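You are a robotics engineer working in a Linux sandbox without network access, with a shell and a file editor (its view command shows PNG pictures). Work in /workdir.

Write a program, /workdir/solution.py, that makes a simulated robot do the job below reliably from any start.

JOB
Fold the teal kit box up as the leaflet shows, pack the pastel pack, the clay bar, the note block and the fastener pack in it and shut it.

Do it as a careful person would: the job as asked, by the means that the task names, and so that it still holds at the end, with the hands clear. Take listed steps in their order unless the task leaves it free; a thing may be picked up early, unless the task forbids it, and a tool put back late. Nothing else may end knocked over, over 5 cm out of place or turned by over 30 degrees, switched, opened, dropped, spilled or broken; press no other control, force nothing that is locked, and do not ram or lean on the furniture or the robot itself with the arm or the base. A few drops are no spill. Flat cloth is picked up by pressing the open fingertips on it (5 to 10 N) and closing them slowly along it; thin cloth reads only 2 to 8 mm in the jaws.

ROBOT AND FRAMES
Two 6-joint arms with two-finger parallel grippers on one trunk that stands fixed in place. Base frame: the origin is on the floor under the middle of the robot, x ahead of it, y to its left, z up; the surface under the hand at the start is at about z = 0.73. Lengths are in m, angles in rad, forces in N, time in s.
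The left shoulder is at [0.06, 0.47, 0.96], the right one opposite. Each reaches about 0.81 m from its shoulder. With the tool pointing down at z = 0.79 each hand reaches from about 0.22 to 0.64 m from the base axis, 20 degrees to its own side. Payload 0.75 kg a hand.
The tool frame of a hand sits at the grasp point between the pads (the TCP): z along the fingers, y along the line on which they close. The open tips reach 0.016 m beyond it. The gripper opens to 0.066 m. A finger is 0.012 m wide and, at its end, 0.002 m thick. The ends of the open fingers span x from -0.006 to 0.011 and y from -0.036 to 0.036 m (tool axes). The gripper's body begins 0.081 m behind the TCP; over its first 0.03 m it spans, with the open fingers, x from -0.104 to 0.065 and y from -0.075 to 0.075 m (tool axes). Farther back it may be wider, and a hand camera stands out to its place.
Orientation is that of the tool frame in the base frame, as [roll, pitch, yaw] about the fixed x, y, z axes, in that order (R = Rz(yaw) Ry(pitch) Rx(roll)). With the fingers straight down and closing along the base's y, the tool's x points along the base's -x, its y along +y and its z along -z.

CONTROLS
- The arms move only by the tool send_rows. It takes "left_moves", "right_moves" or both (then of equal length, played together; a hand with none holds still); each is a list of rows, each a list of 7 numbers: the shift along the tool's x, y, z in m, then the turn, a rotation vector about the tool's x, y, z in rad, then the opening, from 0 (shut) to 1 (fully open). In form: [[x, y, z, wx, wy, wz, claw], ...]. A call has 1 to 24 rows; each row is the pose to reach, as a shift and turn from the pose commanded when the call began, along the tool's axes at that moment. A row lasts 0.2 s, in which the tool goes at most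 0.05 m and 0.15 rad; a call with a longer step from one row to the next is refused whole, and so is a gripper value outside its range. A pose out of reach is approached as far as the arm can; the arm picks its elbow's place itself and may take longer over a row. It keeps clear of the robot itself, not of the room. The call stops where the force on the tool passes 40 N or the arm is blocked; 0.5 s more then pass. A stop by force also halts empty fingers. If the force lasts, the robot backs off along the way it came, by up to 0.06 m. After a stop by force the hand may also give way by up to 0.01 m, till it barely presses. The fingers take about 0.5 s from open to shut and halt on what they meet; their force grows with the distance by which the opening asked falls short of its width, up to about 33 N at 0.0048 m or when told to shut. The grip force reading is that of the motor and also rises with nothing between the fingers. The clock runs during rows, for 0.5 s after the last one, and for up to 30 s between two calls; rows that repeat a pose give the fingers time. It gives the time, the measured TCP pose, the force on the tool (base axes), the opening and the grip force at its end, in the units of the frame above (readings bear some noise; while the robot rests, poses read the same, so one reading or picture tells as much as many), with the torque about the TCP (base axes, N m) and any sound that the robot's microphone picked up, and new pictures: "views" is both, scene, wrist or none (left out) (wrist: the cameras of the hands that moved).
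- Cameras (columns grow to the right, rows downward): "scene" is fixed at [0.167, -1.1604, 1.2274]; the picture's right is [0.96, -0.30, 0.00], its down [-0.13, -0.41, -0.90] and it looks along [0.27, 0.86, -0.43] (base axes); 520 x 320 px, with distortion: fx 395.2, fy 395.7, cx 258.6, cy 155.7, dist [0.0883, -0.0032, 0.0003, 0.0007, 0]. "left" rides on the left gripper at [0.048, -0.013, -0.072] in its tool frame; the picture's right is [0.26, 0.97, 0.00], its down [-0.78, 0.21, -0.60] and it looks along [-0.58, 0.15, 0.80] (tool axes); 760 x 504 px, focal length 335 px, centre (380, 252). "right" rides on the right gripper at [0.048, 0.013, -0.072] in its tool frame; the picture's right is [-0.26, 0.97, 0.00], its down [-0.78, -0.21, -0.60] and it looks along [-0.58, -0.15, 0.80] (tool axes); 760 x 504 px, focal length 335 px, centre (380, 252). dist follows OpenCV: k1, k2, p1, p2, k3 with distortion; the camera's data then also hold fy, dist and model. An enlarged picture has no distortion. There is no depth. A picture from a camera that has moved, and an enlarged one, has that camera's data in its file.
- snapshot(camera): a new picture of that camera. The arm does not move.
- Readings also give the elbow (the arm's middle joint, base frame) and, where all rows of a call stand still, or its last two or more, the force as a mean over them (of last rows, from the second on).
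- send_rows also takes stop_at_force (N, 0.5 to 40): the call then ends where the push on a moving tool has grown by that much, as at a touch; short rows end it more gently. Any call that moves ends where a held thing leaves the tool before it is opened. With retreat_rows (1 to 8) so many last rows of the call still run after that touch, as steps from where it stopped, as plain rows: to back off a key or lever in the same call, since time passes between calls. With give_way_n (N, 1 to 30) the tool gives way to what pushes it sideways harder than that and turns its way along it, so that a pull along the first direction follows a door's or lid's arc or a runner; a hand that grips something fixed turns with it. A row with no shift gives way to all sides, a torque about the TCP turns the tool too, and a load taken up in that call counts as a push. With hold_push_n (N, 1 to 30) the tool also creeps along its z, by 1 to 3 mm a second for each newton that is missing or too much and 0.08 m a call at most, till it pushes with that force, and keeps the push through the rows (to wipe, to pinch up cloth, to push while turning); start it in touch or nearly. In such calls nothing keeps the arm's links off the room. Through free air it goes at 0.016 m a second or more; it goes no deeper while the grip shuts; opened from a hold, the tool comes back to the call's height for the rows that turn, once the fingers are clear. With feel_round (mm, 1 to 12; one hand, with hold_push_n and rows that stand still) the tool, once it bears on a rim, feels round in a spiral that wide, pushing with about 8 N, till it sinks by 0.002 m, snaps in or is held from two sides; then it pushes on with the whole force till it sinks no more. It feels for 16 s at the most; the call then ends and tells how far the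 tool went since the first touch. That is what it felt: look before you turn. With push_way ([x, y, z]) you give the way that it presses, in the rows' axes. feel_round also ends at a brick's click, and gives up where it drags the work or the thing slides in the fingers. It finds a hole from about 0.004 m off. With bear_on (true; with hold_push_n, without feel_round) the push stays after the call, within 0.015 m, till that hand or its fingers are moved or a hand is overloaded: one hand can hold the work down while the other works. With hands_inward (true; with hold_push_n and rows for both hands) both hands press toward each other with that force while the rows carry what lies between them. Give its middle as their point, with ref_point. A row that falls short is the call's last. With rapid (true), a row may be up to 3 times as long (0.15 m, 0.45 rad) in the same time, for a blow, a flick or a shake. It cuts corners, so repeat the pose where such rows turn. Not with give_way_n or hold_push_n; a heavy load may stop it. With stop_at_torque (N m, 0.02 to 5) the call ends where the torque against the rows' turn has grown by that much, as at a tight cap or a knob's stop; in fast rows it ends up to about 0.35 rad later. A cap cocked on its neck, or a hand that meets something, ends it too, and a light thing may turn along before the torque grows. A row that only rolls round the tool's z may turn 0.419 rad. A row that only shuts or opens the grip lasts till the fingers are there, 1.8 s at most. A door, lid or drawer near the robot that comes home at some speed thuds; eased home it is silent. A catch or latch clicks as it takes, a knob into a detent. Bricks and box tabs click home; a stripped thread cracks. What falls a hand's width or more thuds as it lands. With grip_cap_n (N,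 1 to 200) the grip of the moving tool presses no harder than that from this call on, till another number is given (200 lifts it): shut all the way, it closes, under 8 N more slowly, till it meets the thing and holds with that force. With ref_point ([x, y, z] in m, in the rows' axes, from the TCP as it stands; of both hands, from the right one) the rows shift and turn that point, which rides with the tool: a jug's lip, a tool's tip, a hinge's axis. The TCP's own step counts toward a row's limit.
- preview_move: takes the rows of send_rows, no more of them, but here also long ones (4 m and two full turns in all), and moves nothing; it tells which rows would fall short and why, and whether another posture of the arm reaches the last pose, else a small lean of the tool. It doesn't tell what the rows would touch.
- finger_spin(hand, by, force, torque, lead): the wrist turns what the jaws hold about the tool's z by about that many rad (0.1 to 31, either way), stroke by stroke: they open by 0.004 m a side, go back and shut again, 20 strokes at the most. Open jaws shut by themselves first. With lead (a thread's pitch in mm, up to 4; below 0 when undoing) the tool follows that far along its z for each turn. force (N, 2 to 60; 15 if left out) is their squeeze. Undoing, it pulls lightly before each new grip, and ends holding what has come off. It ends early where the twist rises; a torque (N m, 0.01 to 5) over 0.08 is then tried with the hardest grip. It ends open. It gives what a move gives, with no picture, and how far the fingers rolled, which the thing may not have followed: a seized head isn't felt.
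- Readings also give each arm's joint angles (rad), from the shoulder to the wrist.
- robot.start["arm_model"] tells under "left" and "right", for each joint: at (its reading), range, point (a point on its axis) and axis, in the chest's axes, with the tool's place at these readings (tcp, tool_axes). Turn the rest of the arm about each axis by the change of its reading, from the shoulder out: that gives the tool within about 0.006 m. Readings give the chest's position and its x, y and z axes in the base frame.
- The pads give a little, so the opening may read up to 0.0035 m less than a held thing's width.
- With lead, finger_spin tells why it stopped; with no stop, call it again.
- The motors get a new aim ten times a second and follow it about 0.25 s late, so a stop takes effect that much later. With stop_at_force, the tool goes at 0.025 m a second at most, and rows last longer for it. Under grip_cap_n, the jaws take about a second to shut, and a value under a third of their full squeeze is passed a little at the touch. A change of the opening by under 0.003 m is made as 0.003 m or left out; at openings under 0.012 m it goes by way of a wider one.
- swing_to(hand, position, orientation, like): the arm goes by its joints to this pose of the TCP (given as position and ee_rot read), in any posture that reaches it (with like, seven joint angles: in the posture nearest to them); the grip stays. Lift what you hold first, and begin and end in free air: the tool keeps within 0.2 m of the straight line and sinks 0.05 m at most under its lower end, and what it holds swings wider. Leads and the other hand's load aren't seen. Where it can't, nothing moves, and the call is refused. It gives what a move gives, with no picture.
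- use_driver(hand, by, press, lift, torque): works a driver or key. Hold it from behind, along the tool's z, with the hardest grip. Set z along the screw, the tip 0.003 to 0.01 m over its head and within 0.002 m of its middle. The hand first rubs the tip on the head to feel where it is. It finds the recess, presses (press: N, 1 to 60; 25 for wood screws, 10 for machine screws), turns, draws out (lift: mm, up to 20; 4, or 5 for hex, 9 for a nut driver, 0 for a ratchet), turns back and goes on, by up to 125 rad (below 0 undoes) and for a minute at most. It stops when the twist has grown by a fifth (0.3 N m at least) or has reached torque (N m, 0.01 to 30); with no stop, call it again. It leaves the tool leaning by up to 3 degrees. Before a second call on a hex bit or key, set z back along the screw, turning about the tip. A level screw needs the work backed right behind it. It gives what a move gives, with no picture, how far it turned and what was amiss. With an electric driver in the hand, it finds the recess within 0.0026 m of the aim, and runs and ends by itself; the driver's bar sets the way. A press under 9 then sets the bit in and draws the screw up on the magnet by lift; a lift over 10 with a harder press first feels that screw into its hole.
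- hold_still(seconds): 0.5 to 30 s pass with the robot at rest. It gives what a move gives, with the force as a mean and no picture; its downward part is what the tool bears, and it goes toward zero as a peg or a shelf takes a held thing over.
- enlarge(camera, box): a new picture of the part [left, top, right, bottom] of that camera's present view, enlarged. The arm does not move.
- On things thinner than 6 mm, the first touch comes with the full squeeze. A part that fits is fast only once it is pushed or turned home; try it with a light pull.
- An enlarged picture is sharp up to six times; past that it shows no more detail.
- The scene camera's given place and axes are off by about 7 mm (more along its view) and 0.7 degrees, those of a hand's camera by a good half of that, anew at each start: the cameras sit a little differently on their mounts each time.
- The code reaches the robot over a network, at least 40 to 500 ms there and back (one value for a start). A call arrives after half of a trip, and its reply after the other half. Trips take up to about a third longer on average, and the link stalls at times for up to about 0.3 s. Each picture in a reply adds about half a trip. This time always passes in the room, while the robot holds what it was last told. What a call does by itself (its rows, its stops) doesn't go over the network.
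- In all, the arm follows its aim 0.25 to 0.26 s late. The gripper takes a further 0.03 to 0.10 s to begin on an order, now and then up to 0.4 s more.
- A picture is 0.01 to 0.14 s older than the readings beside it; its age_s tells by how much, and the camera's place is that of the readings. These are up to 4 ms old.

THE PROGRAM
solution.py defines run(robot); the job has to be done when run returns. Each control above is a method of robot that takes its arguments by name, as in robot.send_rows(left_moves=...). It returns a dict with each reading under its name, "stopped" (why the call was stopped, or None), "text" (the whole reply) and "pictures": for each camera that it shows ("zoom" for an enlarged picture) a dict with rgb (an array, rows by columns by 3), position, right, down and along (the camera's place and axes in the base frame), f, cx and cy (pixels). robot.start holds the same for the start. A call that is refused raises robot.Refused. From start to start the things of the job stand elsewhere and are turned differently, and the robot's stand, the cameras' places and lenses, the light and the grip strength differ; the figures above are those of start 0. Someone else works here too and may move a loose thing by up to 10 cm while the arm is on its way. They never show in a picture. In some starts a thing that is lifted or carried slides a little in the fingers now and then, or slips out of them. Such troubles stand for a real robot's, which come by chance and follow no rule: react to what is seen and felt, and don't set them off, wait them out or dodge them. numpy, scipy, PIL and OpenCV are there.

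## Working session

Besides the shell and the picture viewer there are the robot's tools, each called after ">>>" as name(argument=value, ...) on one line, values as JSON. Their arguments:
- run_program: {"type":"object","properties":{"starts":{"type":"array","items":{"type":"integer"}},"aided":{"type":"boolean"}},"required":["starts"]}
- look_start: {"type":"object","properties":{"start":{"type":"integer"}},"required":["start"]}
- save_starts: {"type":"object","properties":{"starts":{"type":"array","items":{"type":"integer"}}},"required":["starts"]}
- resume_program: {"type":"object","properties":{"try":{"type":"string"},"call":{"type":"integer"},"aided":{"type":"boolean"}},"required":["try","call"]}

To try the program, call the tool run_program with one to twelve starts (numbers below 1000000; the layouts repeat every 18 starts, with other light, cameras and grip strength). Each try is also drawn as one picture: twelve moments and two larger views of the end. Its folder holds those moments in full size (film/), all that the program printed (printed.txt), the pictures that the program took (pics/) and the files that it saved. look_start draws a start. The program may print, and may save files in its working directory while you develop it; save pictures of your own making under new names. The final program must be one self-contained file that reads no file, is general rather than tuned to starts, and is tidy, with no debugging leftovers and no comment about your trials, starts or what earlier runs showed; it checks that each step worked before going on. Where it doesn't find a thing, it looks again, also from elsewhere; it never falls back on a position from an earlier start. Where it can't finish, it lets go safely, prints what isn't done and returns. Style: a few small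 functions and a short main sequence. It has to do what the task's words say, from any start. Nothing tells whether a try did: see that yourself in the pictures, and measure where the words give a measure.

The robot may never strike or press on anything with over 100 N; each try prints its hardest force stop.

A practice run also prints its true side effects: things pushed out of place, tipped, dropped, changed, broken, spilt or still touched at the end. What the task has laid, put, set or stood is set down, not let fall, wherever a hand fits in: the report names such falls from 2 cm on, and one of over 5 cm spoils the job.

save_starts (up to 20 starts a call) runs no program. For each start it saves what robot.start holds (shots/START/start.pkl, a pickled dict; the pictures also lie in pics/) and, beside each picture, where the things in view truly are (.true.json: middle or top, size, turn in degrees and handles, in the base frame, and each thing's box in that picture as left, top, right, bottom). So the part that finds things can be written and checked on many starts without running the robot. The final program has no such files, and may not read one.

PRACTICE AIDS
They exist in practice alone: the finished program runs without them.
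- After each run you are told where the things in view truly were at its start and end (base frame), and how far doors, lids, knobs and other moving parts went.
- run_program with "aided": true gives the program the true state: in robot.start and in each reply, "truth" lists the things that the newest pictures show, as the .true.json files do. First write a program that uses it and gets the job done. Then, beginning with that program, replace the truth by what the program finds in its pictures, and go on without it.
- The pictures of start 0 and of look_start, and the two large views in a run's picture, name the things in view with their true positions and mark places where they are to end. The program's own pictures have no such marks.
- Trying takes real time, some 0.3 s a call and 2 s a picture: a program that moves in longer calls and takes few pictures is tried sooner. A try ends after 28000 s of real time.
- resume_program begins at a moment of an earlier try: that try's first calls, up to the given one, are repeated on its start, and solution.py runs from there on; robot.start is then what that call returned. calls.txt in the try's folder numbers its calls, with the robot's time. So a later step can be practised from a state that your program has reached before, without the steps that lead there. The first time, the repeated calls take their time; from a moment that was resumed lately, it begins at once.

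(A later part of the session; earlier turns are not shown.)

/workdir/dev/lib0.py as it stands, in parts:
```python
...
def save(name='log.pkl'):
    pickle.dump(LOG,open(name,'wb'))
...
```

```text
truly, parts that move: teal kit box front wall turns from 90 (shut) to 0 (open) degrees: -0 at the start, -0.1 to 90.6 on the way, 89.3 at the end; teal kit box wall top turns from 90 (shut) to 0 (open) degrees: -0 at the start, -0 to 89.7 on the way, 85.1 at the end; teal kit box inner wall turns from 90 (shut) to 0 (open) degrees: 0 at the start, 0 to 112.9 on the way, 93.9 at the end; teal kit box left front ear turns from 90 (shut) to 0 (open) degrees: -0 at the start, -27.4 to 148.6 on the way, 89.5 at the end; teal kit box left side turns from 90 (shut) to 0 (open) degrees: 0 at the start, 0 to 146.2 on the way, 89.4 at the end; teal kit box right front ear turns from 90 (shut) to 0 (open) degrees: -0 at the start, -41.1 to 148.3 on the way, 89.6 at the end; teal kit box right side turns from 90 (shut) to 0 (open) degrees: 0 at the start, -0.1 to 149.6 on the way, 90.8 at the end; teal kit box back wall turns from 90 (shut) to 0 (open) degrees: -0 at the start, -1.3 to 90.6 on the way, 87.2 at the end

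start 5007: the program ran to its end; ended at 1592 s after 869 calls; force stops 0; side effects: none; picture: runs/094_start5007/film.png
truly, at the start (base frame, m): teal kit box middle [0.324, -0.123, 0.731], turned -85.0 degrees; pastel pack middle [0.394, 0.191, 0.747], turned -97.0 degrees; teal kit box inside top [0.326, -0.123, 0.733], turned -85.0 degrees; clay bar middle [0.305, 0.203, 0.748], turned -97.0 degrees; note block middle [0.381, 0.089, 0.747], turned -97.0 degrees; fastener pack middle [0.292, 0.101, 0.748], turned -97.0 degrees; school goods board middle [0.344, 0.152, 0.734], turned -97.0 degrees; teal kit box left side middle [0.314, -0.021, 0.731], turned to 0.0 degrees (shut 90.0, open 0.0); teal kit box back wall middle [0.412, -0.115, 0.731], turned to -0.0 degrees (shut 90.0, open 0.0); teal kit box left back ear middle [0.402, -0.013, 0.731], turned to 0.0 degrees (shut 90.0, open 0.0); teal kit box front wall middle [0.236, -0.132, 0.731], turned to -0.0 degrees (shut 90.0, open 0.0); teal kit box left front ear middle [0.224, -0.03, 0.731], turned to -0.0 degrees (shut 90.0, open 0.0); teal kit box wall top middle [0.212, -0.134, 0.731], turned to -0.0 degrees (shut 90.0, open 0.0); teal kit box right side middle [0.334, -0.226, 0.731], turned to 0.0 degrees (shut 90.0, open 0.0); teal kit box lid middle [0.495, -0.107, 0.731], turned to -0.0 degrees (shut 90.0, open 0.0); teal kit box right back ear middle [0.421, -0.217, 0.731], turned to 0.0 degrees (shut 90.0, open 0.0)
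truly, at the end (base frame, m): teal kit box middle [0.33, -0.101, 0.731], turned -94.0 degrees; pastel pack middle [0.364, -0.077, 0.741], turned -94.0 degrees; teal kit box inside top [0.332, -0.101, 0.733], turned -94.0 degrees; clay bar middle [0.311, -0.07, 0.742], turned -95.0 degrees; note block middle [0.359, -0.148, 0.741], turned -93.0 degrees; fastener pack middle [0.308, -0.143, 0.742], turned -95.0 degrees; school goods board middle [0.344, 0.152, 0.734], turned -97.0 degrees; kit box leaflet middle [0.506, -0.511, 0.863], turned -100.0 degrees; teal kit box right side middle [0.324, -0.182, 0.753], turned to 91.0 degrees (shut 90.0, open 0.0); teal kit box right lid wing middle [0.329, -0.178, 0.757], turned to 91.8 degrees (shut 90.0, open 0.0); teal kit box right back ear middle [0.389, -0.162, 0.752], turned to 89.4 degrees (shut 90.0, open 0.0); teal kit box wall top middle [0.266, -0.097, 0.774], turned to 91.7 degrees (shut 90.0, open 0.0); teal kit box lid middle [0.337, -0.102, 0.773], turned to 94.5 degrees (shut 90.0, open 0.0); teal kit box lid flap middle [0.275, -0.098, 0.754], turned to 85.0 degrees (shut 90.0, open 0.0); teal kit box inner wall middle [0.27, -0.097, 0.753], turned to 87.4 degrees (shut 90.0, open 0.0); teal kit box front wall middle [0.263, -0.097, 0.753], turned to 89.3 degrees (shut 90.0, open 0.0)
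truly, parts that move: teal kit box left side turns from 90 (shut) to 0 (open) degrees: 0 at the start, 0 to 147.5 on the way, 89.9 at the end; teal kit box back wall turns from 90 (shut) to 0 (open) degrees: -0 at the start, -2 to 90.6 on the way, 87.2 at the end; teal kit box left back ear turns from 90 (shut) to 0 (open) degrees: 0 at the start, -32.2 to 157 on the way, 89.8 at the end; teal kit box front wall turns from 90 (shut) to 0 (open) degrees: -0 at the start, -0.1 to 90.7 on the way, 89.3 at the end; teal kit box left front ear turns from 90 (shut) to 0 (open) degrees: -0 at the start, -32.2 to 147.8 on the way, 89.5 at the end; teal kit box wall top turns from 90 (shut) to 0 (open) degrees: -0 at the start, -0 to 94.4 on the way, 91.7 at the end; teal kit box right side turns from 90 (shut) to 0 (open) degrees: 0 at the start, 0 to 150.2 on the way, 91 at the end; teal kit box lid turns from 90 (shut) to 0 (open) degrees: -0 at the start, -0.1 to 94.5 on the way, 94.5 at the end

start 5008: the program ran to its end; ended at 1606 s after 916 calls; force stops 0; side effects: none; picture: runs/094_start5008/film.png
truly, at the start (base frame, m): teal kit box middle [0.377, -0.14, 0.731], turned -104.0 degrees; pastel pack middle [0.462, 0.193, 0.747], turned -80.0 degrees; teal kit box inside top [0.378, -0.141, 0.733], turned -104.0 degrees; clay bar middle [0.373, 0.178, 0.748], turned -80.0 degrees; note block middle [0.479, 0.092, 0.747], turned -80.0 degrees; fastener pack middle [0.39, 0.077, 0.748], turned -80.0 degrees; teal kit box wall top middle [0.267, -0.113, 0.731], turned to -0.0 degrees (shut 90.0, open 0.0); teal kit box inner wall middle [0.243, -0.107, 0.731], turned to -0.0 degrees (shut 90.0, open 0.0); teal kit box front wall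 middle [0.291, -0.119, 0.731], turned to -0.0 degrees (shut 90.0, open 0.0); school goods board middle [0.425, 0.142, 0.734], turned -80.0 degrees; teal kit box left front ear middle [0.314, -0.019, 0.731], turned to -0.0 degrees (shut 90.0, open 0.0); teal kit box right front ear middle [0.264, -0.219, 0.731], turned to -0.0 degrees (shut 90.0, open 0.0); teal kit box left side middle [0.401, -0.04, 0.731], turned to 0.0 degrees (shut 90.0, open 0.0); teal kit box right side middle [0.352, -0.24, 0.731], turned to 0.0 degrees (shut 90.0, open 0.0); teal kit box back wall middle [0.462, -0.161, 0.731], turned to -0.0 degrees (shut 90.0, open 0.0); teal kit box left back ear middle [0.486, -0.061, 0.731], turned to 0.0 degrees (shut 90.0, open 0.0)
truly, at the end (base frame, m): teal kit box middle [0.33, -0.11, 0.731], turned -90.0 degrees; pastel pack middle [0.357, -0.079, 0.741], turned -90.0 degrees; teal kit box inside top [0.331, -0.11, 0.733], turned -90.0 degrees; clay bar middle [0.308, -0.082, 0.742], turned -90.0 degrees; note block middle [0.358, -0.153, 0.741], turned -89.0 degrees; fastener pack middle [0.309, -0.152, 0.742], turned -90.0 degrees; teal kit box right lid wing middle [0.335, -0.186, 0.757], turned to 92.3 degrees (shut 90.0, open 0.0); teal kit box right side middle [0.33, -0.191, 0.753], turned to 91.5 degrees (shut 90.0, open 0.0); school goods board middle [0.425, 0.142, 0.734], turned -80.0 degrees; teal kit box right back ear middle [0.393, -0.167, 0.752], turned to 89.4 degrees (shut 90.0, open 0.0); teal kit box wall top middle [0.266, -0.11, 0.775], turned to 90.0 degrees (shut 90.0, open 0.0); teal kit box lid middle [0.337, -0.11, 0.773], turned to 94.1 degrees (shut 90.0, open 0.0); teal kit box lid flap middle [0.274, -0.11,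 0.755], turned to 85.4 degrees (shut 90.0, open 0.0); teal kit box inner wall middle [0.27, -0.11, 0.753], turned to 89.0 degrees (shut 90.0, open 0.0); teal kit box front wall middle [0.263, -0.11, 0.753], turned to 89.3 degrees (shut 90.0, open 0.0); teal kit box back wall middle [0.397, -0.11, 0.753], turned to 87.2 degrees (shut 90.0, open 0.0)
truly, parts that move: teal kit box wall top turns from 90 (shut) to 0 (open) degrees: -0 at the start, -0 to 97.3 on the way, 90 at the end; teal kit box inner wall turns from 90 (shut) to 0 (open) degrees: -0 at the start, -0 to 111.9 on the way, 89 at the end; teal kit box front wall turns from 90 (shut) to 0 (open) degrees: -0 at the start, -0.1 to 90.7 on the way, 89.3 at the end; teal kit box left front ear turns from 90 (shut) to 0 (open) degrees: -0 at the start, -44.7 to 147.2 on the way, 89.5 at the end; teal kit box right front ear turns from 90 (shut) to 0 (open) degrees: -0 at the start, -41.4 to 148.9 on the way, 89.6 at the end; teal kit box left side turns from 90 (shut) to 0 (open) degrees: 0 at the start, 0 to 150.5 on the way, 91.5 at the end; teal kit box right side turns from 90 (shut) to 0 (open) degrees: 0 at the start, 0 to 149.6 on the way, 91.5 at the end; teal kit box back wall turns from 90 (shut) to 0 (open) degrees: -0 at the start, -2.7 to 90.6 on the way, 87.2 at the end

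start 5009: the program ran to its end; ended at 1608 s after 888 calls; force stops 0; side effects: none; picture: runs/094_start5009/film.png
truly, at the start (base frame, m): teal kit box middle [0.37, -0.206, 0.731], turned -65.0 degrees; pastel pack middle [0.467, 0.152, 0.747], turned -90.0 degrees; teal kit box inside top [0.372, -0.205, 0.733], turned -65.0 degrees; clay bar middle [0.377, 0.152, 0.748], turned -90.0 degrees; note block middle [0.468, 0.049, 0.747], turned -90.0 degrees; fastener pack middle [0.378, 0.049, 0.748], turned -90.0 degrees; school goods board middle [0.423, 0.107, 0.734], turned -90.0 degrees; teal kit box left back ear middle [0.406, -0.076, 0.731], turned to 0.0 degrees (shut 90.0, open 0.0); teal kit box left lid wing middle [0.488, -0.048, 0.731], turned to 0.0 degrees (shut 90.0, open 0.0); teal kit box left side middle [0.326, -0.113, 0.731], turned to 0.0 degrees (shut 90.0, open 0.0); teal kit box front wall middle [0.29, -0.244, 0.731], turned to -0.0 degrees (shut 90.0, open 0.0); teal kit box wall top middle [0.268, -0.254, 0.731], turned to -0.0 degrees (shut 90.0, open 0.0); teal kit box right side middle [0.414, -0.299, 0.731], turned to 0.0 degrees (shut 90.0, open 0.0); teal kit box right front ear middle [0.333, -0.338, 0.731], turned to -0.0 degrees (shut 90.0, open 0.0); teal kit box inner wall middle [0.246, -0.265, 0.731], turned to -0.0 degrees (shut 90.0, open 0.0); teal kit box back wall middle [0.45, -0.168, 0.731], turned to -0.0 degrees (shut 90.0, open 0.0)
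truly, at the end (base frame, m): teal kit box middle [0.326, -0.108, 0.731], turned -93.0 degrees; pastel pack middle [0.358, -0.082, 0.741], turned -91.0 degrees; teal kit box inside top [0.328, -0.108, 0.733], turned -93.0 degrees; clay bar middle [0.306, -0.076, 0.742], turned -92.0 degrees; note block middle [0.351, -0.155, 0.741], turned -93.0 degrees; fastener pack middle [0.301, -0.15, 0.742], turned -93.0 degrees; teal kit box right lid wing middle [0.327, -0.184, 0.758], turned to 91.8 degrees (shut 90.0, open 0.0); teal kit box right side middle [0.322, -0.189, 0.753], turned to 91.6 degrees (shut 90.0, open 0.0); school goods board middle [0.423, 0.108, 0.734], turned -89.0 degrees; teal kit box right back ear middle [0.387, -0.167, 0.752], turned to 89.4 degrees (shut 90.0, open 0.0); teal kit box lid middle [0.333, -0.108, 0.774], turned to 93.3 degrees (shut 90.0, open 0.0); teal kit box wall top middle [0.262, -0.105, 0.775], turned to 89.9 degrees (shut 90.0, open 0.0); teal kit box lid flap middle [0.271, -0.105, 0.757], turned to 86.1 degrees (shut 90.0, open 0.0); teal kit box inner wall middle [0.266, -0.105, 0.753], turned to 89.1 degrees (shut 90.0, open 0.0); teal kit box front wall middle [0.259, -0.105, 0.753], turned to 89.3 degrees (shut 90.0, open 0.0); teal kit box back wall middle [0.394, -0.111, 0.753], turned to 87.1 degrees (shut 90.0, open 0.0)
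truly, parts that move: teal kit box left back ear turns from 90 (shut) to 0 (open) degrees: 0 at the start, -56.5 to 153.4 on the way, 89.4 at the end; teal kit box left lid wing turns from 90 (shut) to 0 (open) degrees: 0 at the start, -0.6 to 154.1 on the way, 90.9 at the end; teal kit box left side turns from 90 (shut) to 0 (open) degrees: 0 at the start, 0 to 153.8 on the way, 91.3 at the end; teal kit box front wall turns from 90 (shut) to 0 (open) degrees: -0 at the start, -0.1 to 90.6 on the way, 89.3 at the end; teal kit box wall top turns from 90 (shut) to 0 (open) degrees: -0 at the start, -0 to 98.5 on the way, 89.9 at the end; teal kit box right side turns from 90 (shut) to 0 (open) degrees: 0 at the start, 0 to 152.8 on the way, 91.6 at the end; teal kit box right front ear turns from 90 (shut) to 0 (open) degrees: -0 at the start, -53.5 to 148.6 on the way, 89.6 at the end; teal kit box inner wall turns from 90 (shut) to 0 (open) degrees: -0 at the start, -0 to 111.9 on the way, 89.1 at the end

start 5010: the program ran to its end; ended at 1681 s after 856 calls; force stops 0; side effects: none; picture: runs/094_start5010/film.png
truly, at the start (base frame, m): teal kit box middle [0.308, -0.13, 0.731], turned -83.0 degrees; pastel pack middle [0.387, 0.17, 0.747], turned -95.0 degrees; teal kit box inside top [0.309, -0.129, 0.733], turned -83.0 degrees; clay bar middle [0.298, 0.179, 0.748], turned -95.0 degrees; note block middle [0.378, 0.068, 0.747], turned -95.0 degrees; fastener pack middle [0.288, 0.076, 0.748], turned -95.0 degrees; teal kit box back wall middle [0.395, -0.119, 0.731], turned to -0.0 degrees (shut 90.0, open 0.0); teal kit box right back ear middle [0.406, -0.222, 0.731], turned to 0.0 degrees (shut 90.0, open 0.0); teal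 kit box right side middle [0.319, -0.232, 0.731], turned to 0.0 degrees (shut 90.0, open 0.0); teal kit box lid middle [0.478, -0.11, 0.731], turned to -0.0 degrees (shut 90.0, open 0.0); teal kit box right lid wing middle [0.491, -0.202, 0.731], turned to 0.0 degrees (shut 90.0, open 0.0); teal kit box left back ear middle [0.383, -0.017, 0.731], turned to 0.0 degrees (shut 90.0, open 0.0); teal kit box left side middle [0.296, -0.027, 0.731], turned to 0.0 degrees (shut 90.0, open 0.0); teal kit box left lid wing middle [0.47, -0.017, 0.731], turned to 0.0 degrees (shut 90.0, open 0.0); teal kit box front wall middle [0.22, -0.14, 0.731], turned to -0.0 degrees (shut 90.0, open 0.0); teal kit box right front ear middle [0.23, -0.242, 0.731], turned to -0.0 degrees (shut 90.0, open 0.0)
truly, at the end (base frame, m): teal kit box middle [0.327, -0.109, 0.731], turned -92.0 degrees; pastel pack middle [0.357, -0.084, 0.741], turned -92.0 degrees; teal kit box inside top [0.328, -0.109, 0.733], turned -92.0 degrees; clay bar middle [0.305, -0.077, 0.742], turned -92.0 degrees; note block middle [0.352, -0.15, 0.741], turned -94.0 degrees; fastener pack middle [0.305, -0.153, 0.742], turned -92.0 degrees; teal kit box right side middle [0.324, -0.19, 0.753], turned to 91.1 degrees (shut 90.0, open 0.0); teal kit box right lid wing middle [0.329, -0.186, 0.756], turned to 91.6 degrees (shut 90.0, open 0.0); school goods board middle [0.339, 0.13, 0.734], turned -95.0 degrees; teal kit box right back ear middle [0.388, -0.168, 0.752], turned to 89.4 degrees (shut 90.0, open 0.0); kit box leaflet middle [0.561, -0.512, 0.863], turned -99.0 degrees; teal kit box wall top middle [0.263, -0.107, 0.775], turned to 90.0 degrees (shut 90.0, open 0.0); teal kit box lid middle [0.334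, -0.109, 0.772], turned to 94.9 degrees (shut 90.0, open 0.0); teal kit box lid flap middle [0.271, -0.107, 0.753], turned to 84.7 degrees (shut 90.0, open 0.0); teal kit box inner wall middle [0.267, -0.107, 0.753], turned to 89.0 degrees (shut 90.0, open 0.0); teal kit box front wall middle [0.26, -0.107, 0.753], turned to 89.3 degrees (shut 90.0, open 0.0)
truly, parts that move: teal kit box back wall turns from 90 (shut) to 0 (open) degrees: -0 at the start, -2.4 to 90.6 on the way, 87.2 at the end; teal kit box right back ear turns from 90 (shut) to 0 (open) degrees: 0 at the start, -59.2 to 148.8 on the way, 89.4 at the end; teal kit box right side turns from 90 (shut) to 0 (open) degrees: 0 at the start, 0 to 154.6 on the way, 91.1 at the end; teal kit box lid turns from 90 (shut) to 0 (open) degrees: -0 at the start, -0.2 to 94.9 on the way, 94.9 at the end; teal kit box right lid wing turns from 90 (shut) to 0 (open) degrees: 0 at the start, -0.6 to 154.2 on the way, 91.6 at the end; teal kit box left back ear turns from 90 (shut) to 0 (open) degrees: 0 at the start, -46.3 to 152.5 on the way, 89.5 at the end; teal kit box left side turns from 90 (shut) to 0 (open) degrees: 0 at the start, 0 to 150.6 on the way, 90.8 at the end; teal kit box left lid wing turns from 90 (shut) to 0 (open) degrees: 0 at the start, -0.4 to 153.9 on the way, 88.5 at the end

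start 5011: the program ran to its end; ended at 1924 s after 936 calls; force stops 0; side effects: none; picture: runs/094_start5011/film.png
truly, at the start (base frame, m): teal kit box middle [0.335, -0.153, 0.731], turned -84.0 degrees; pastel pack middle [0.423, 0.202, 0.747], turned -82.0 degrees; teal kit box inside top [0.337, -0.152, 0.733], turned -84.0 degrees; clay bar middle [0.333, 0.19, 0.748], turned -82.0 degrees; note block middle [0.436, 0.1, 0.747], turned -82.0 degrees; fastener pack middle [0.347, 0.088, 0.748], turned -82.0 degrees; teal kit box left side middle [0.325, -0.05, 0.731], turned to 0.0 degrees (shut 90.0, open 0.0); teal kit box left back ear middle [0.412, -0.041, 0.731], turned to 0.0 degrees (shut 90.0, open 0.0); teal kit box back wall middle [0.423, -0.143, 0.731], turned to -0.0 degrees (shut 90.0, open 0.0); teal kit box left front ear middle [0.235, -0.06, 0.731], turned to -0.0 degrees (shut 90.0, open 0.0); teal kit box front wall middle [0.248, -0.162, 0.731], turned to -0.0 degrees (shut 90.0, open 0.0); teal kit box wall top middle [0.223, -0.164, 0.731], turned to -0.0 degrees (shut 90.0, open 0.0); teal kit box inner wall middle [0.198, -0.167, 0.731], turned to -0.0 degrees (shut 90.0, open 0.0); teal kit box left lid wing middle [0.499, -0.042, 0.731], turned to 0.0 degrees (shut 90.0, open 0.0); school goods board middle [0.384, 0.151, 0.734], turned -82.0 degrees; teal kit box right side middle [0.346, -0.255, 0.731], turned to 0.0 degrees (shut 90.0, open 0.0)
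truly, at the end (base frame, m): teal kit box middle [0.322, -0.103, 0.731], turned -94.0 degrees; pastel pack middle [0.357, -0.079, 0.741], turned -93.0 degrees; teal kit box inside top [0.324, -0.104, 0.733], turned -94.0 degrees; clay bar middle [0.304, -0.071, 0.742], turned -94.0 degrees; note block middle [0.346, -0.149, 0.741], turned -94.0 degrees; fastener pack middle [0.297, -0.142, 0.742], turned -94.0 degrees; school goods board middle [0.384, 0.151, 0.734], turned -82.0 degrees; teal kit box right lid wing middle [0.322, -0.18, 0.756], turned to 91.6 degrees (shut 90.0, open 0.0); teal kit box right side middle [0.317, -0.184, 0.753], turned to 91.6 degrees (shut 90.0, open 0.0); teal kit box right back ear middle [0.382, -0.164, 0.752], turned to 89.4 degrees (shut 90.0, open 0.0); teal kit box lid middle [0.329, -0.104, 0.773], turned to 94.6 degrees (shut 90.0, open 0.0); teal kit box wall top middle [0.259, -0.099, 0.775], turned to 90.6 degrees (shut 90.0, open 0.0); teal kit box lid flap middle [0.267, -0.1, 0.754], turned to 85.0 degrees (shut 90.0, open 0.0); teal kit box inner wall middle [0.263, -0.099, 0.753], turned to 88.5 degrees (shut 90.0, open 0.0); teal kit box front wall middle [0.256, -0.099, 0.753], turned to 89.3 degrees (shut 90.0, open 0.0); teal kit box back wall middle [0.39, -0.108, 0.753], turned to 87.2 degrees (shut 90.0, open 0.0)
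truly, parts that move: teal kit box left side turns from 90 (shut) to 0 (open) degrees: 0 at the start, 0 to 148.2 on the way, 90.6 at the end; teal kit box left back ear turns from 90 (shut) to 0 (open) degrees: 0 at the start, -35.2 to 159.7 on the way, 89.4 at the end; teal kit box back wall turns from 90 (shut) to 0 (open) degrees: -0 at the start, -1.4 to 90.6 on the way, 87.2 at the end; teal kit box left front ear turns from 90 (shut) to 0 (open) degrees: -0 at the start, -35.2 to 149 on the way, 89.5 at the end; teal kit box front wall turns from 90 (shut) to 0 (open) degrees: -0 at the start, -0.1 to 90.7 on the way, 89.3 at the end; teal kit box wall top turns from 90 (shut) to 0 (open) degrees: -0 at the start, -0 to 96.5 on the way, 90.6 at the end; teal kit box inner wall turns from 90 (shut) to 0 (open) degrees: -0 at the start, -0 to 110.2 on the way, 88.5 at the end; teal kit box left lid wing turns from 90 (shut) to 0 (open) degrees: 0 at the start, -0.3 to 154.4 on the way, 90.6 at the end

start 5012: the program ran to its end; ended at 1712 s after 852 calls; force stops 0; side effects: none; picture: runs/094_start5012/film.png
truly, at the start (base frame, m): teal kit box middle [0.321, -0.14, 0.731], turned -86.0 degrees; pastel pack middle [0.421, 0.206, 0.747], turned -84.0 degrees; teal kit box inside top [0.323, -0.14, 0.733], turned -86.0 degrees; clay bar middle [0.332, 0.197, 0.748], turned -84.0 degrees; note block middle [0.432, 0.104, 0.747], turned -84.0 degrees; fastener pack middle [0.342, 0.094, 0.748], turned -84.0 degrees; school goods board middle [0.381, 0.157, 0.734], turned -84.0 degrees; teal kit box left side middle [0.313, -0.037, 0.731], turned to 0.0 degrees (shut 90.0, open 0.0); teal kit box left back ear middle [0.401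, -0.031, 0.731], turned to 0.0 degrees (shut 90.0, open 0.0); teal kit box back wall middle [0.409, -0.134, 0.731], turned to -0.0 degrees (shut 90.0, open 0.0); teal kit box left front ear middle [0.223, -0.044, 0.731], turned to -0.0 degrees (shut 90.0, open 0.0); teal kit box front wall middle [0.233, -0.147, 0.731], turned to -0.0 degrees (shut 90.0, open 0.0); teal kit box wall top middle [0.208, -0.149, 0.731], turned to -0.0 degrees (shut 90.0, open 0.0); teal kit box left lid wing middle [0.488, -0.035, 0.731], turned to 0.0 degrees (shut 90.0, open 0.0); teal kit box lid middle [0.492, -0.128, 0.731], turned to -0.0 degrees (shut 90.0, open 0.0); teal kit box right side middle [0.329, -0.243, 0.731], turned to 0.0 degrees (shut 90.0, open 0.0)
truly, at the end (base frame, m): teal kit box middle [0.32, -0.106, 0.731], turned -94.0 degrees; pastel pack middle [0.355, -0.082, 0.741], turned -94.0 degrees; teal kit box inside top [0.321, -0.106, 0.733], turned -94.0 degrees; clay bar middle [0.3, -0.075, 0.742], turned -95.0 degrees; note block middle [0.345, -0.152, 0.741], turned -94.0 degrees; fastener pack middle [0.296, -0.149, 0.742], turned -95.0 degrees; school goods board middle [0.381, 0.157, 0.734], turned -84.0 degrees; teal kit box right lid wing middle [0.318, -0.182, 0.759], turned to 92.2 degrees (shut 90.0, open 0.0); teal kit box right side middle [0.313, -0.187, 0.753], turned to 90.9 degrees (shut 90.0, open 0.0); kit box leaflet middle [0.526, -0.526, 0.863], turned -85.0 degrees; teal kit box right back ear middle [0.379, -0.167, 0.752], turned to 89.4 degrees (shut 90.0, open 0.0); teal kit box lid middle [0.327, -0.106, 0.775], turned to 92.6 degrees (shut 90.0, open 0.0); teal kit box wall top middle [0.256, -0.101, 0.775], turned to 85.1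 degrees (shut 90.0, open 0.0); teal kit box lid flap middle [0.265, -0.102, 0.758], turned to 86.8 degrees (shut 90.0, open 0.0); teal kit box inner wall middle [0.26, -0.101, 0.754], turned to 94.0 degrees (shut 90.0, open 0.0); teal kit box front wall middle [0.253, -0.101, 0.753], turned to 89.3 degrees (shut 90.0, open 0.0)
truly, parts that move: teal kit box left side turns from 90 (shut) to 0 (open) degrees: 0 at the start, 0 to 155.1 on the way, 90.1 at the end; teal kit box left back ear turns from 90 (shut) to 0 (open) degrees: 0 at the start, -60.7 to 157.2 on the way, 89.5 at the end; teal kit box back wall turns from 90 (shut) to 0 (open) degrees: -0 at the start, -2.4 to 90.6 on the way, 87 at the end; teal kit box left front ear turns from 90 (shut) to 0 (open) degrees: -0 at the start, -60.8 to 148.9 on the way, 89.5 at the end; teal kit box front wall turns from 90 (shut) to 0 (open) degrees: -0 at the start, -1.6 to 90.7 on the way, 89.3 at the end; teal kit box wall top turns from 90 (shut) to 0 (open) degrees: -0 at the start, -0 to 98.2 on the way, 85.1 at the end; teal kit box left lid wing turns from 90 (shut) to 0 (open) degrees: 0 at the start, -0.4 to 153.8 on the way, 88.3 at the end; teal kit box lid turns from 90 (shut) to 0 (open) degrees: -0 at the start, -0.1 to 92.6 on the way, 92.6 at the end

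start 5013: the program ran to its end; ended at 1928 s after 1046 calls; force stops 0; side effects: none; picture: runs/094_start5013/film.png
truly, at the start (base frame, m): teal kit box middle [0.325, -0.136, 0.731], turned -95.0 degrees; pastel pack middle [0.431, 0.127, 0.747], turned -98.0 degrees; teal kit box inside top [0.327, -0.136, 0.733], turned -95.0 degrees; clay bar middle [0.342, 0.139, 0.748], turned -98.0 degrees; note block middle [0.417, 0.025, 0.747], turned -98.0 degrees; fastener pack middle [0.328, 0.037, 0.748], turned -98.0 degrees; school goods board middle [0.38, 0.088, 0.734], turned -98.0 degrees; teal kit box back wall middle [0.413, -0.143, 0.731], turned to -0.0 degrees (shut 90.0, open 0.0); teal kit box right back ear middle [0.404, -0.245, 0.731], turned to 0.0 degrees (shut 90.0, open 0.0); teal kit box right side middle [0.317, -0.239, 0.731], turned to 0.0 degrees (shut 90.0, open 0.0); teal kit box lid middle [0.496, -0.15, 0.731], turned to -0.0 degrees (shut 90.0, open 0.0); teal kit box left back ear middle [0.421, -0.04, 0.731], turned to 0.0 degrees (shut 90.0, open 0.0); teal kit box right lid wing middle [0.491, -0.243, 0.731], turned to 0.0 degrees (shut 90.0, open 0.0); teal kit box left side middle [0.333, -0.033, 0.731], turned to 0.0 degrees (shut 90.0, open 0.0); teal kit box front wall middle [0.237, -0.129, 0.731], turned to -0.0 degrees (shut 90.0, open 0.0); teal kit box left lid wing middle [0.506, -0.057, 0.731], turned to 0.0 degrees (shut 90.0, open 0.0)
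truly, at the end (base frame, m): teal kit box middle [0.332, -0.112, 0.731], turned -89.0 degrees; pastel pack middle [0.361, -0.081, 0.741], turned -88.0 degrees; teal kit box inside top [0.334, -0.112, 0.733], turned -89.0 degrees; clay bar middle [0.311, -0.079, 0.742], turned -90.0 degrees; note block middle [0.358, -0.156, 0.741], turned -95.0 degrees; fastener pack middle [0.313, -0.155, 0.742], turned -89.0 degrees; teal kit box right side middle [0.334, -0.193, 0.753], turned to 90.4 degrees (shut 90.0, open 0.0); teal kit box right lid wing middle [0.339, -0.188, 0.757], turned to 92.1 degrees (shut 90.0, open 0.0); kit box leaflet middle [0.533, -0.525, 0.863], turned -109.0 degrees; teal kit box right back ear middle [0.397, -0.168, 0.753], turned to 89.4 degrees (shut 90.0, open 0.0); teal kit box wall top middle [0.269, -0.113, 0.775], turned to 89.8 degrees (shut 90.0, open 0.0); school goods board middle [0.38, 0.089, 0.734], turned -98.0 degrees; teal kit box lid middle [0.339, -0.112, 0.773], turned to 94.4 degrees (shut 90.0, open 0.0); teal kit box lid flap middle [0.277, -0.113, 0.754], turned to 85.1 degrees (shut 90.0, open 0.0); teal kit box inner wall middle [0.273, -0.113, 0.753], turned to 89.3 degrees (shut 90.0, open 0.0); teal kit box front wall middle [0.266, -0.113, 0.753], turned to 89.3 degrees (shut 90.0, open 0.0)
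truly, parts that move: teal kit box back wall turns from 90 (shut) to 0 (open) degrees: -0 at the start, -3 to 90.6 on the way, 87.2 at the end; teal kit box right back ear turns from 90 (shut) to 0 (open) degrees: 0 at the start, -41.8 to 149.3 on the way, 89.4 at the end; teal kit box right side turns from 90 (shut) to 0 (open) degrees: 0 at the start, -0.1 to 149.8 on the way, 90.4 at the end; teal kit box lid turns from 90 (shut) to 0 (open) degrees: -0 at the start, -0.2 to 94.4 on the way, 94.4 at the end; teal kit box left back ear turns from 90 (shut) to 0 (open) degrees: 0 at the start, -42.5 to 163.8 on the way, 90.2 at the end; teal kit box right lid wing turns from 90 (shut) to 0 (open) degrees: 0 at the start, -1.1 to 154.8 on the way, 92.1 at the end; teal kit box left side turns from 90 (shut) to 0 (open) degrees: 0 at the start, 0 to 149.9 on the way, 91.7 at the end; teal kit box front wall turns from 90 (shut) to 0 (open) degrees: -0 at the start, -0.2 to 90.7 on the way, 89.3 at the end

start 5014: the program ran to its end; ended at 1684 s after 866 calls; force stops 0; side effects: none; picture: runs/094_start5014/film.png
truly, at the start (base frame, m): teal kit box middle [0.357, -0.181, 0.731], turned -70.0 degrees; pastel pack middle [0.419, 0.13, 0.747], turned -94.0 degrees; teal kit box inside top [0.359, -0.181, 0.733], turned -70.0 degrees; clay bar middle [0.329, 0.137, 0.748], turned -94.0 degrees; note block middle [0.411, 0.028, 0.747], turned -94.0 degrees; fastener pack middle [0.321, 0.034, 0.748], turned -94.0 degrees; school goods board middle [0.37, 0.089, 0.734], turned -94.0 degrees; teal kit box left side middle [0.322, -0.084, 0.731], turned to 0.0 degrees (shut 90.0, open 0.0); teal kit box front wall middle [0.274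, -0.212, 0.731], turned to -0.0 degrees (shut 90.0, open 0.0); teal kit box left back ear middle [0.404, -0.055, 0.731], turned to 0.0 degrees (shut 90.0, open 0.0); teal kit box left front ear middle [0.237, -0.115, 0.731], turned to -0.0 degrees (shut 90.0, open 0.0); teal kit box wall top middle [0.251, -0.22, 0.731], turned to -0.0 degrees (shut 90.0, open 0.0); teal kit box inner wall middle [0.228, -0.228, 0.731], turned to 0.0 degrees (shut 90.0, open 0.0); teal kit box back wall middle [0.44, -0.151, 0.731], turned to -0.0 degrees (shut 90.0, open 0.0); teal kit box left lid wing middle [0.489, -0.035, 0.731], turned to 0.0 degrees (shut 90.0, open 0.0); teal kit box right side middle [0.392, -0.278, 0.731], turned to 0.0 degrees (shut 90.0, open 0.0)
truly, at the end (base frame, m): teal kit box middle [0.336, -0.105, 0.731], turned -91.0 degrees; pastel pack middle [0.367, -0.076, 0.741], turned -90.0 degrees; teal kit box inside top [0.338, -0.105, 0.733], turned -91.0 degrees; clay bar middle [0.314, -0.069, 0.742], turned -92.0 degrees; note block middle [0.363, -0.151, 0.741], turned -96.0 degrees; fastener pack middle [0.317, -0.147, 0.742], turned -91.0 degrees; teal kit box right side middle [0.335, -0.186, 0.753], turned to 91.1 degrees (shut 90.0, open 0.0); teal kit box right lid wing middle [0.34, -0.181, 0.756], turned to 91.9 degrees (shut 90.0, open 0.0); school goods board middle [0.37, 0.092, 0.734], turned -93.0 degrees; teal kit box right back ear middle [0.399, -0.162, 0.752], turned to 89.4 degrees (shut 90.0, open 0.0); teal kit box wall top middle [0.273, -0.104, 0.775], turned to 90.2 degrees (shut 90.0, open 0.0); teal kit box lid middle [0.343, -0.105, 0.772], turned to 94.5 degrees (shut 90.0, open 0.0); kit box leaflet middle [0.547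, -0.553, 0.863], turned -92.0 degrees; teal kit box inner wall middle [0.277, -0.104, 0.753], turned to 88.8 degrees (shut 90.0, open 0.0); teal kit box front wall middle [0.269, -0.104, 0.753], turned to 89.3 degrees (shut 90.0, open 0.0); teal kit box lid flap middle [0.281, -0.104, 0.752], turned to 85.2 degrees (shut 90.0, open 0.0)
truly, parts that move: teal kit box left side turns from 90 (shut) to 0 (open) degrees: 0 at the start, 0 to 148.2 on the way, 89.7 at the end; teal kit box front wall turns from 90 (shut) to 0 (open) degrees: -0 at the start, -0.1 to 90.7 on the way, 89.3 at the end; teal kit box left back ear turns from 90 (shut) to 0 (open) degrees: 0 at the start, -35.3 to 159.3 on the way, 94.2 at the end; teal kit box left front ear turns from 90 (shut) to 0 (open) degrees: -0 at the start, -35.4 to 148.8 on the way, 89.5 at the end; teal kit box wall top turns from 90 (shut) to 0 (open) degrees: -0 at the start, -0 to 94.8 on the way, 90.2 at the end; teal kit box inner wall turns from 90 (shut) to 0 (open) degrees: 0 at the start, 0 to 111.5 on the way, 88.8 at the end; teal kit box back wall turns from 90 (shut) to 0 (open) degrees: -0 at the start, -1.8 to 90.6 on the way, 87.9 at the end; teal kit box left lid wing turns from 90 (shut) to 0 (open) degrees: 0 at the start, -0.4 to 154.7 on the way, 90.9 at the end

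start 5015: the program ran to its end; ended at 1695 s after 864 calls; force stops 0; side effects: none; picture: runs/094_start5015/film.png
truly, at the start (base frame, m): teal kit box middle [0.328, -0.143, 0.731], turned -92.0 degrees; pastel pack middle [0.387, 0.188, 0.747], turned -91.0 degrees; teal kit box inside top [0.329, -0.143, 0.733], turned -92.0 degrees; clay bar middle [0.297, 0.189, 0.748], turned -91.0 degrees; note block middle [0.386, 0.085, 0.747], turned -91.0 degrees; fastener pack middle [0.296, 0.086, 0.748], turned -91.0 degrees; teal kit box left side middle [0.33, -0.04, 0.731], turned to 0.0 degrees (shut 90.0, open 0.0); teal kit box back wall middle [0.416, -0.146, 0.731], turned to -0.0 degrees (shut 90.0, open 0.0); teal kit box left back ear middle [0.418, -0.043, 0.731], turned to 0.0 degrees (shut 90.0, open 0.0); teal kit box front wall middle [0.239, -0.141, 0.731], turned to -0.0 degrees (shut 90.0, open 0.0); teal kit box left front ear middle [0.24, -0.038, 0.731], turned to -0.0 degrees (shut 90.0, open 0.0); teal kit box wall top middle [0.215, -0.14, 0.731], turned to -0.0 degrees (shut 90.0, open 0.0); teal kit box right side middle [0.325, -0.246, 0.731], turned to 0.0 degrees (shut 90.0, open 0.0); teal kit box inner wall middle [0.19, -0.139, 0.731], turned to 0.0 degrees (shut 90.0, open 0.0); teal kit box lid middle [0.499, -0.148, 0.731], turned to -0.0 degrees (shut 90.0, open 0.0); teal kit box left lid wing middle [0.504, -0.055, 0.731], turned to 0.0 degrees (shut 90.0, open 0.0)
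truly, at the end (base frame, m): teal kit box middle [0.328, -0.104, 0.731], turned -94.0 degrees; pastel pack middle [0.361, -0.08, 0.741], turned -95.0 degrees; teal kit box inside top [0.329, -0.105, 0.733], turned -94.0 degrees; clay bar middle [0.307, -0.072, 0.742], turned -94.0 degrees; note block middle [0.353, -0.153, 0.741], turned -94.0 degrees; fastener pack middle [0.303, -0.144, 0.742], turned -94.0 degrees; kit box leaflet middle [0.508, -0.503, 0.863], turned -90.0 degrees; school goods board middle [0.341, 0.143, 0.734], turned -91.0 degrees; teal kit box right side middle [0.322, -0.186, 0.753], turned to 90.7 degrees (shut 90.0, open 0.0); teal kit box right lid wing middle [0.327, -0.181, 0.756], turned to 90.7 degrees (shut 90.0, open 0.0); teal kit box right back ear middle [0.387, -0.166, 0.753], turned to 89.4 degrees (shut 90.0, open 0.0); teal kit box lid middle [0.335, -0.105, 0.772], turned to 95.2 degrees (shut 90.0, open 0.0); teal kit box wall top middle [0.264, -0.1, 0.775], turned to 85.2 degrees (shut 90.0, open 0.0); teal kit box inner wall middle [0.268, -0.1, 0.754], turned to 93.8 degrees (shut 90.0, open 0.0); teal kit box lid flap middle [0.273, -0.101, 0.752], turned to 84.3 degrees (shut 90.0, open 0.0); teal kit box front wall middle [0.261, -0.1, 0.753], turned to 89.3 degrees (shut 90.0, open 0.0)
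truly, parts that move: teal kit box left side turns from 90 (shut) to 0 (open) degrees: 0 at the start, 0 to 149.5 on the way, 89.7 at the end; teal kit box back wall turns from 90 (shut) to 0 (open) degrees: -0 at the start, -2.4 to 90.6 on the way, 87.2 at the end; teal kit box left back ear turns from 90 (shut) to 0 (open) degrees: 0 at the start, -41 to 153.5 on the way, 89.3 at the end; teal kit box front wall turns from 90 (shut) to 0 (open) degrees: -0 at the start, -0.7 to 90.7 on the way, 89.3 at the end; teal kit box left front ear turns from 90 (shut) to 0 (open) degrees: -0 at the start, -41 to 148.2 on the way, 89.5 at the end; teal kit box wall top turns from 90 (shut) to 0 (open) degrees: -0 at the start, -0 to 98.3 on the way, 85.2 at the end; teal kit box right side turns from 90 (shut) to 0 (open) degrees: 0 at the start, 0 to 149.8 on the way, 90.7 at the end; teal kit box inner wall turns from 90 (shut) to 0 (open) degrees: 0 at the start, 0 to 109.2 on the way, 93.8 at the end
```

```bash
cd /workdir; cmp solution.py runs/094_start5004/solution.py && echo "same file"; cat runs/094_*/printed.txt | wc -c; python3 dev/seq.py runs/094_*; python3 - <<'E'
import glob
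from PIL import Image, ImageDraw
ds=sorted(glob.glob('runs/094_*'))
W,H=380,252
M=Image.new('RGB',(4*W,3*H))
for i,d in enumerate(ds):
    f=sorted(glob.glob(d+'/pics/*_right.png'),key=lambda f:int(f.split('/')[-1].split('_')[0]))[-1]
    im=Image.open(f).convert('RGB').resize((W,H)); ImageDraw.Draw(im).text((5,5),d[5:],fill=(255,0,0)); M.paste(im,((i%4)*W,(i//4)*H))
M.save('end094.png')
E
```

```text
same file
0
```

View /workdir/end094.png

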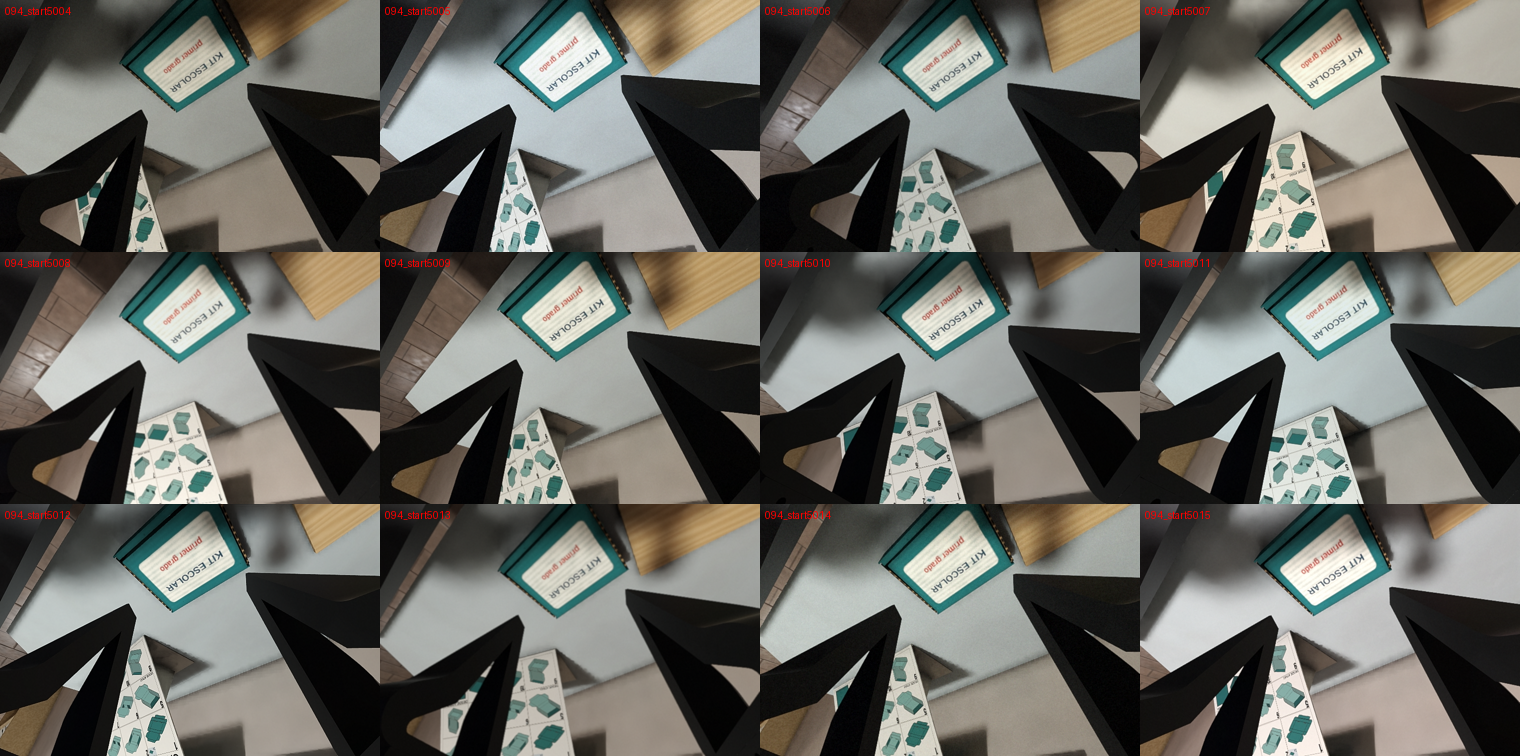

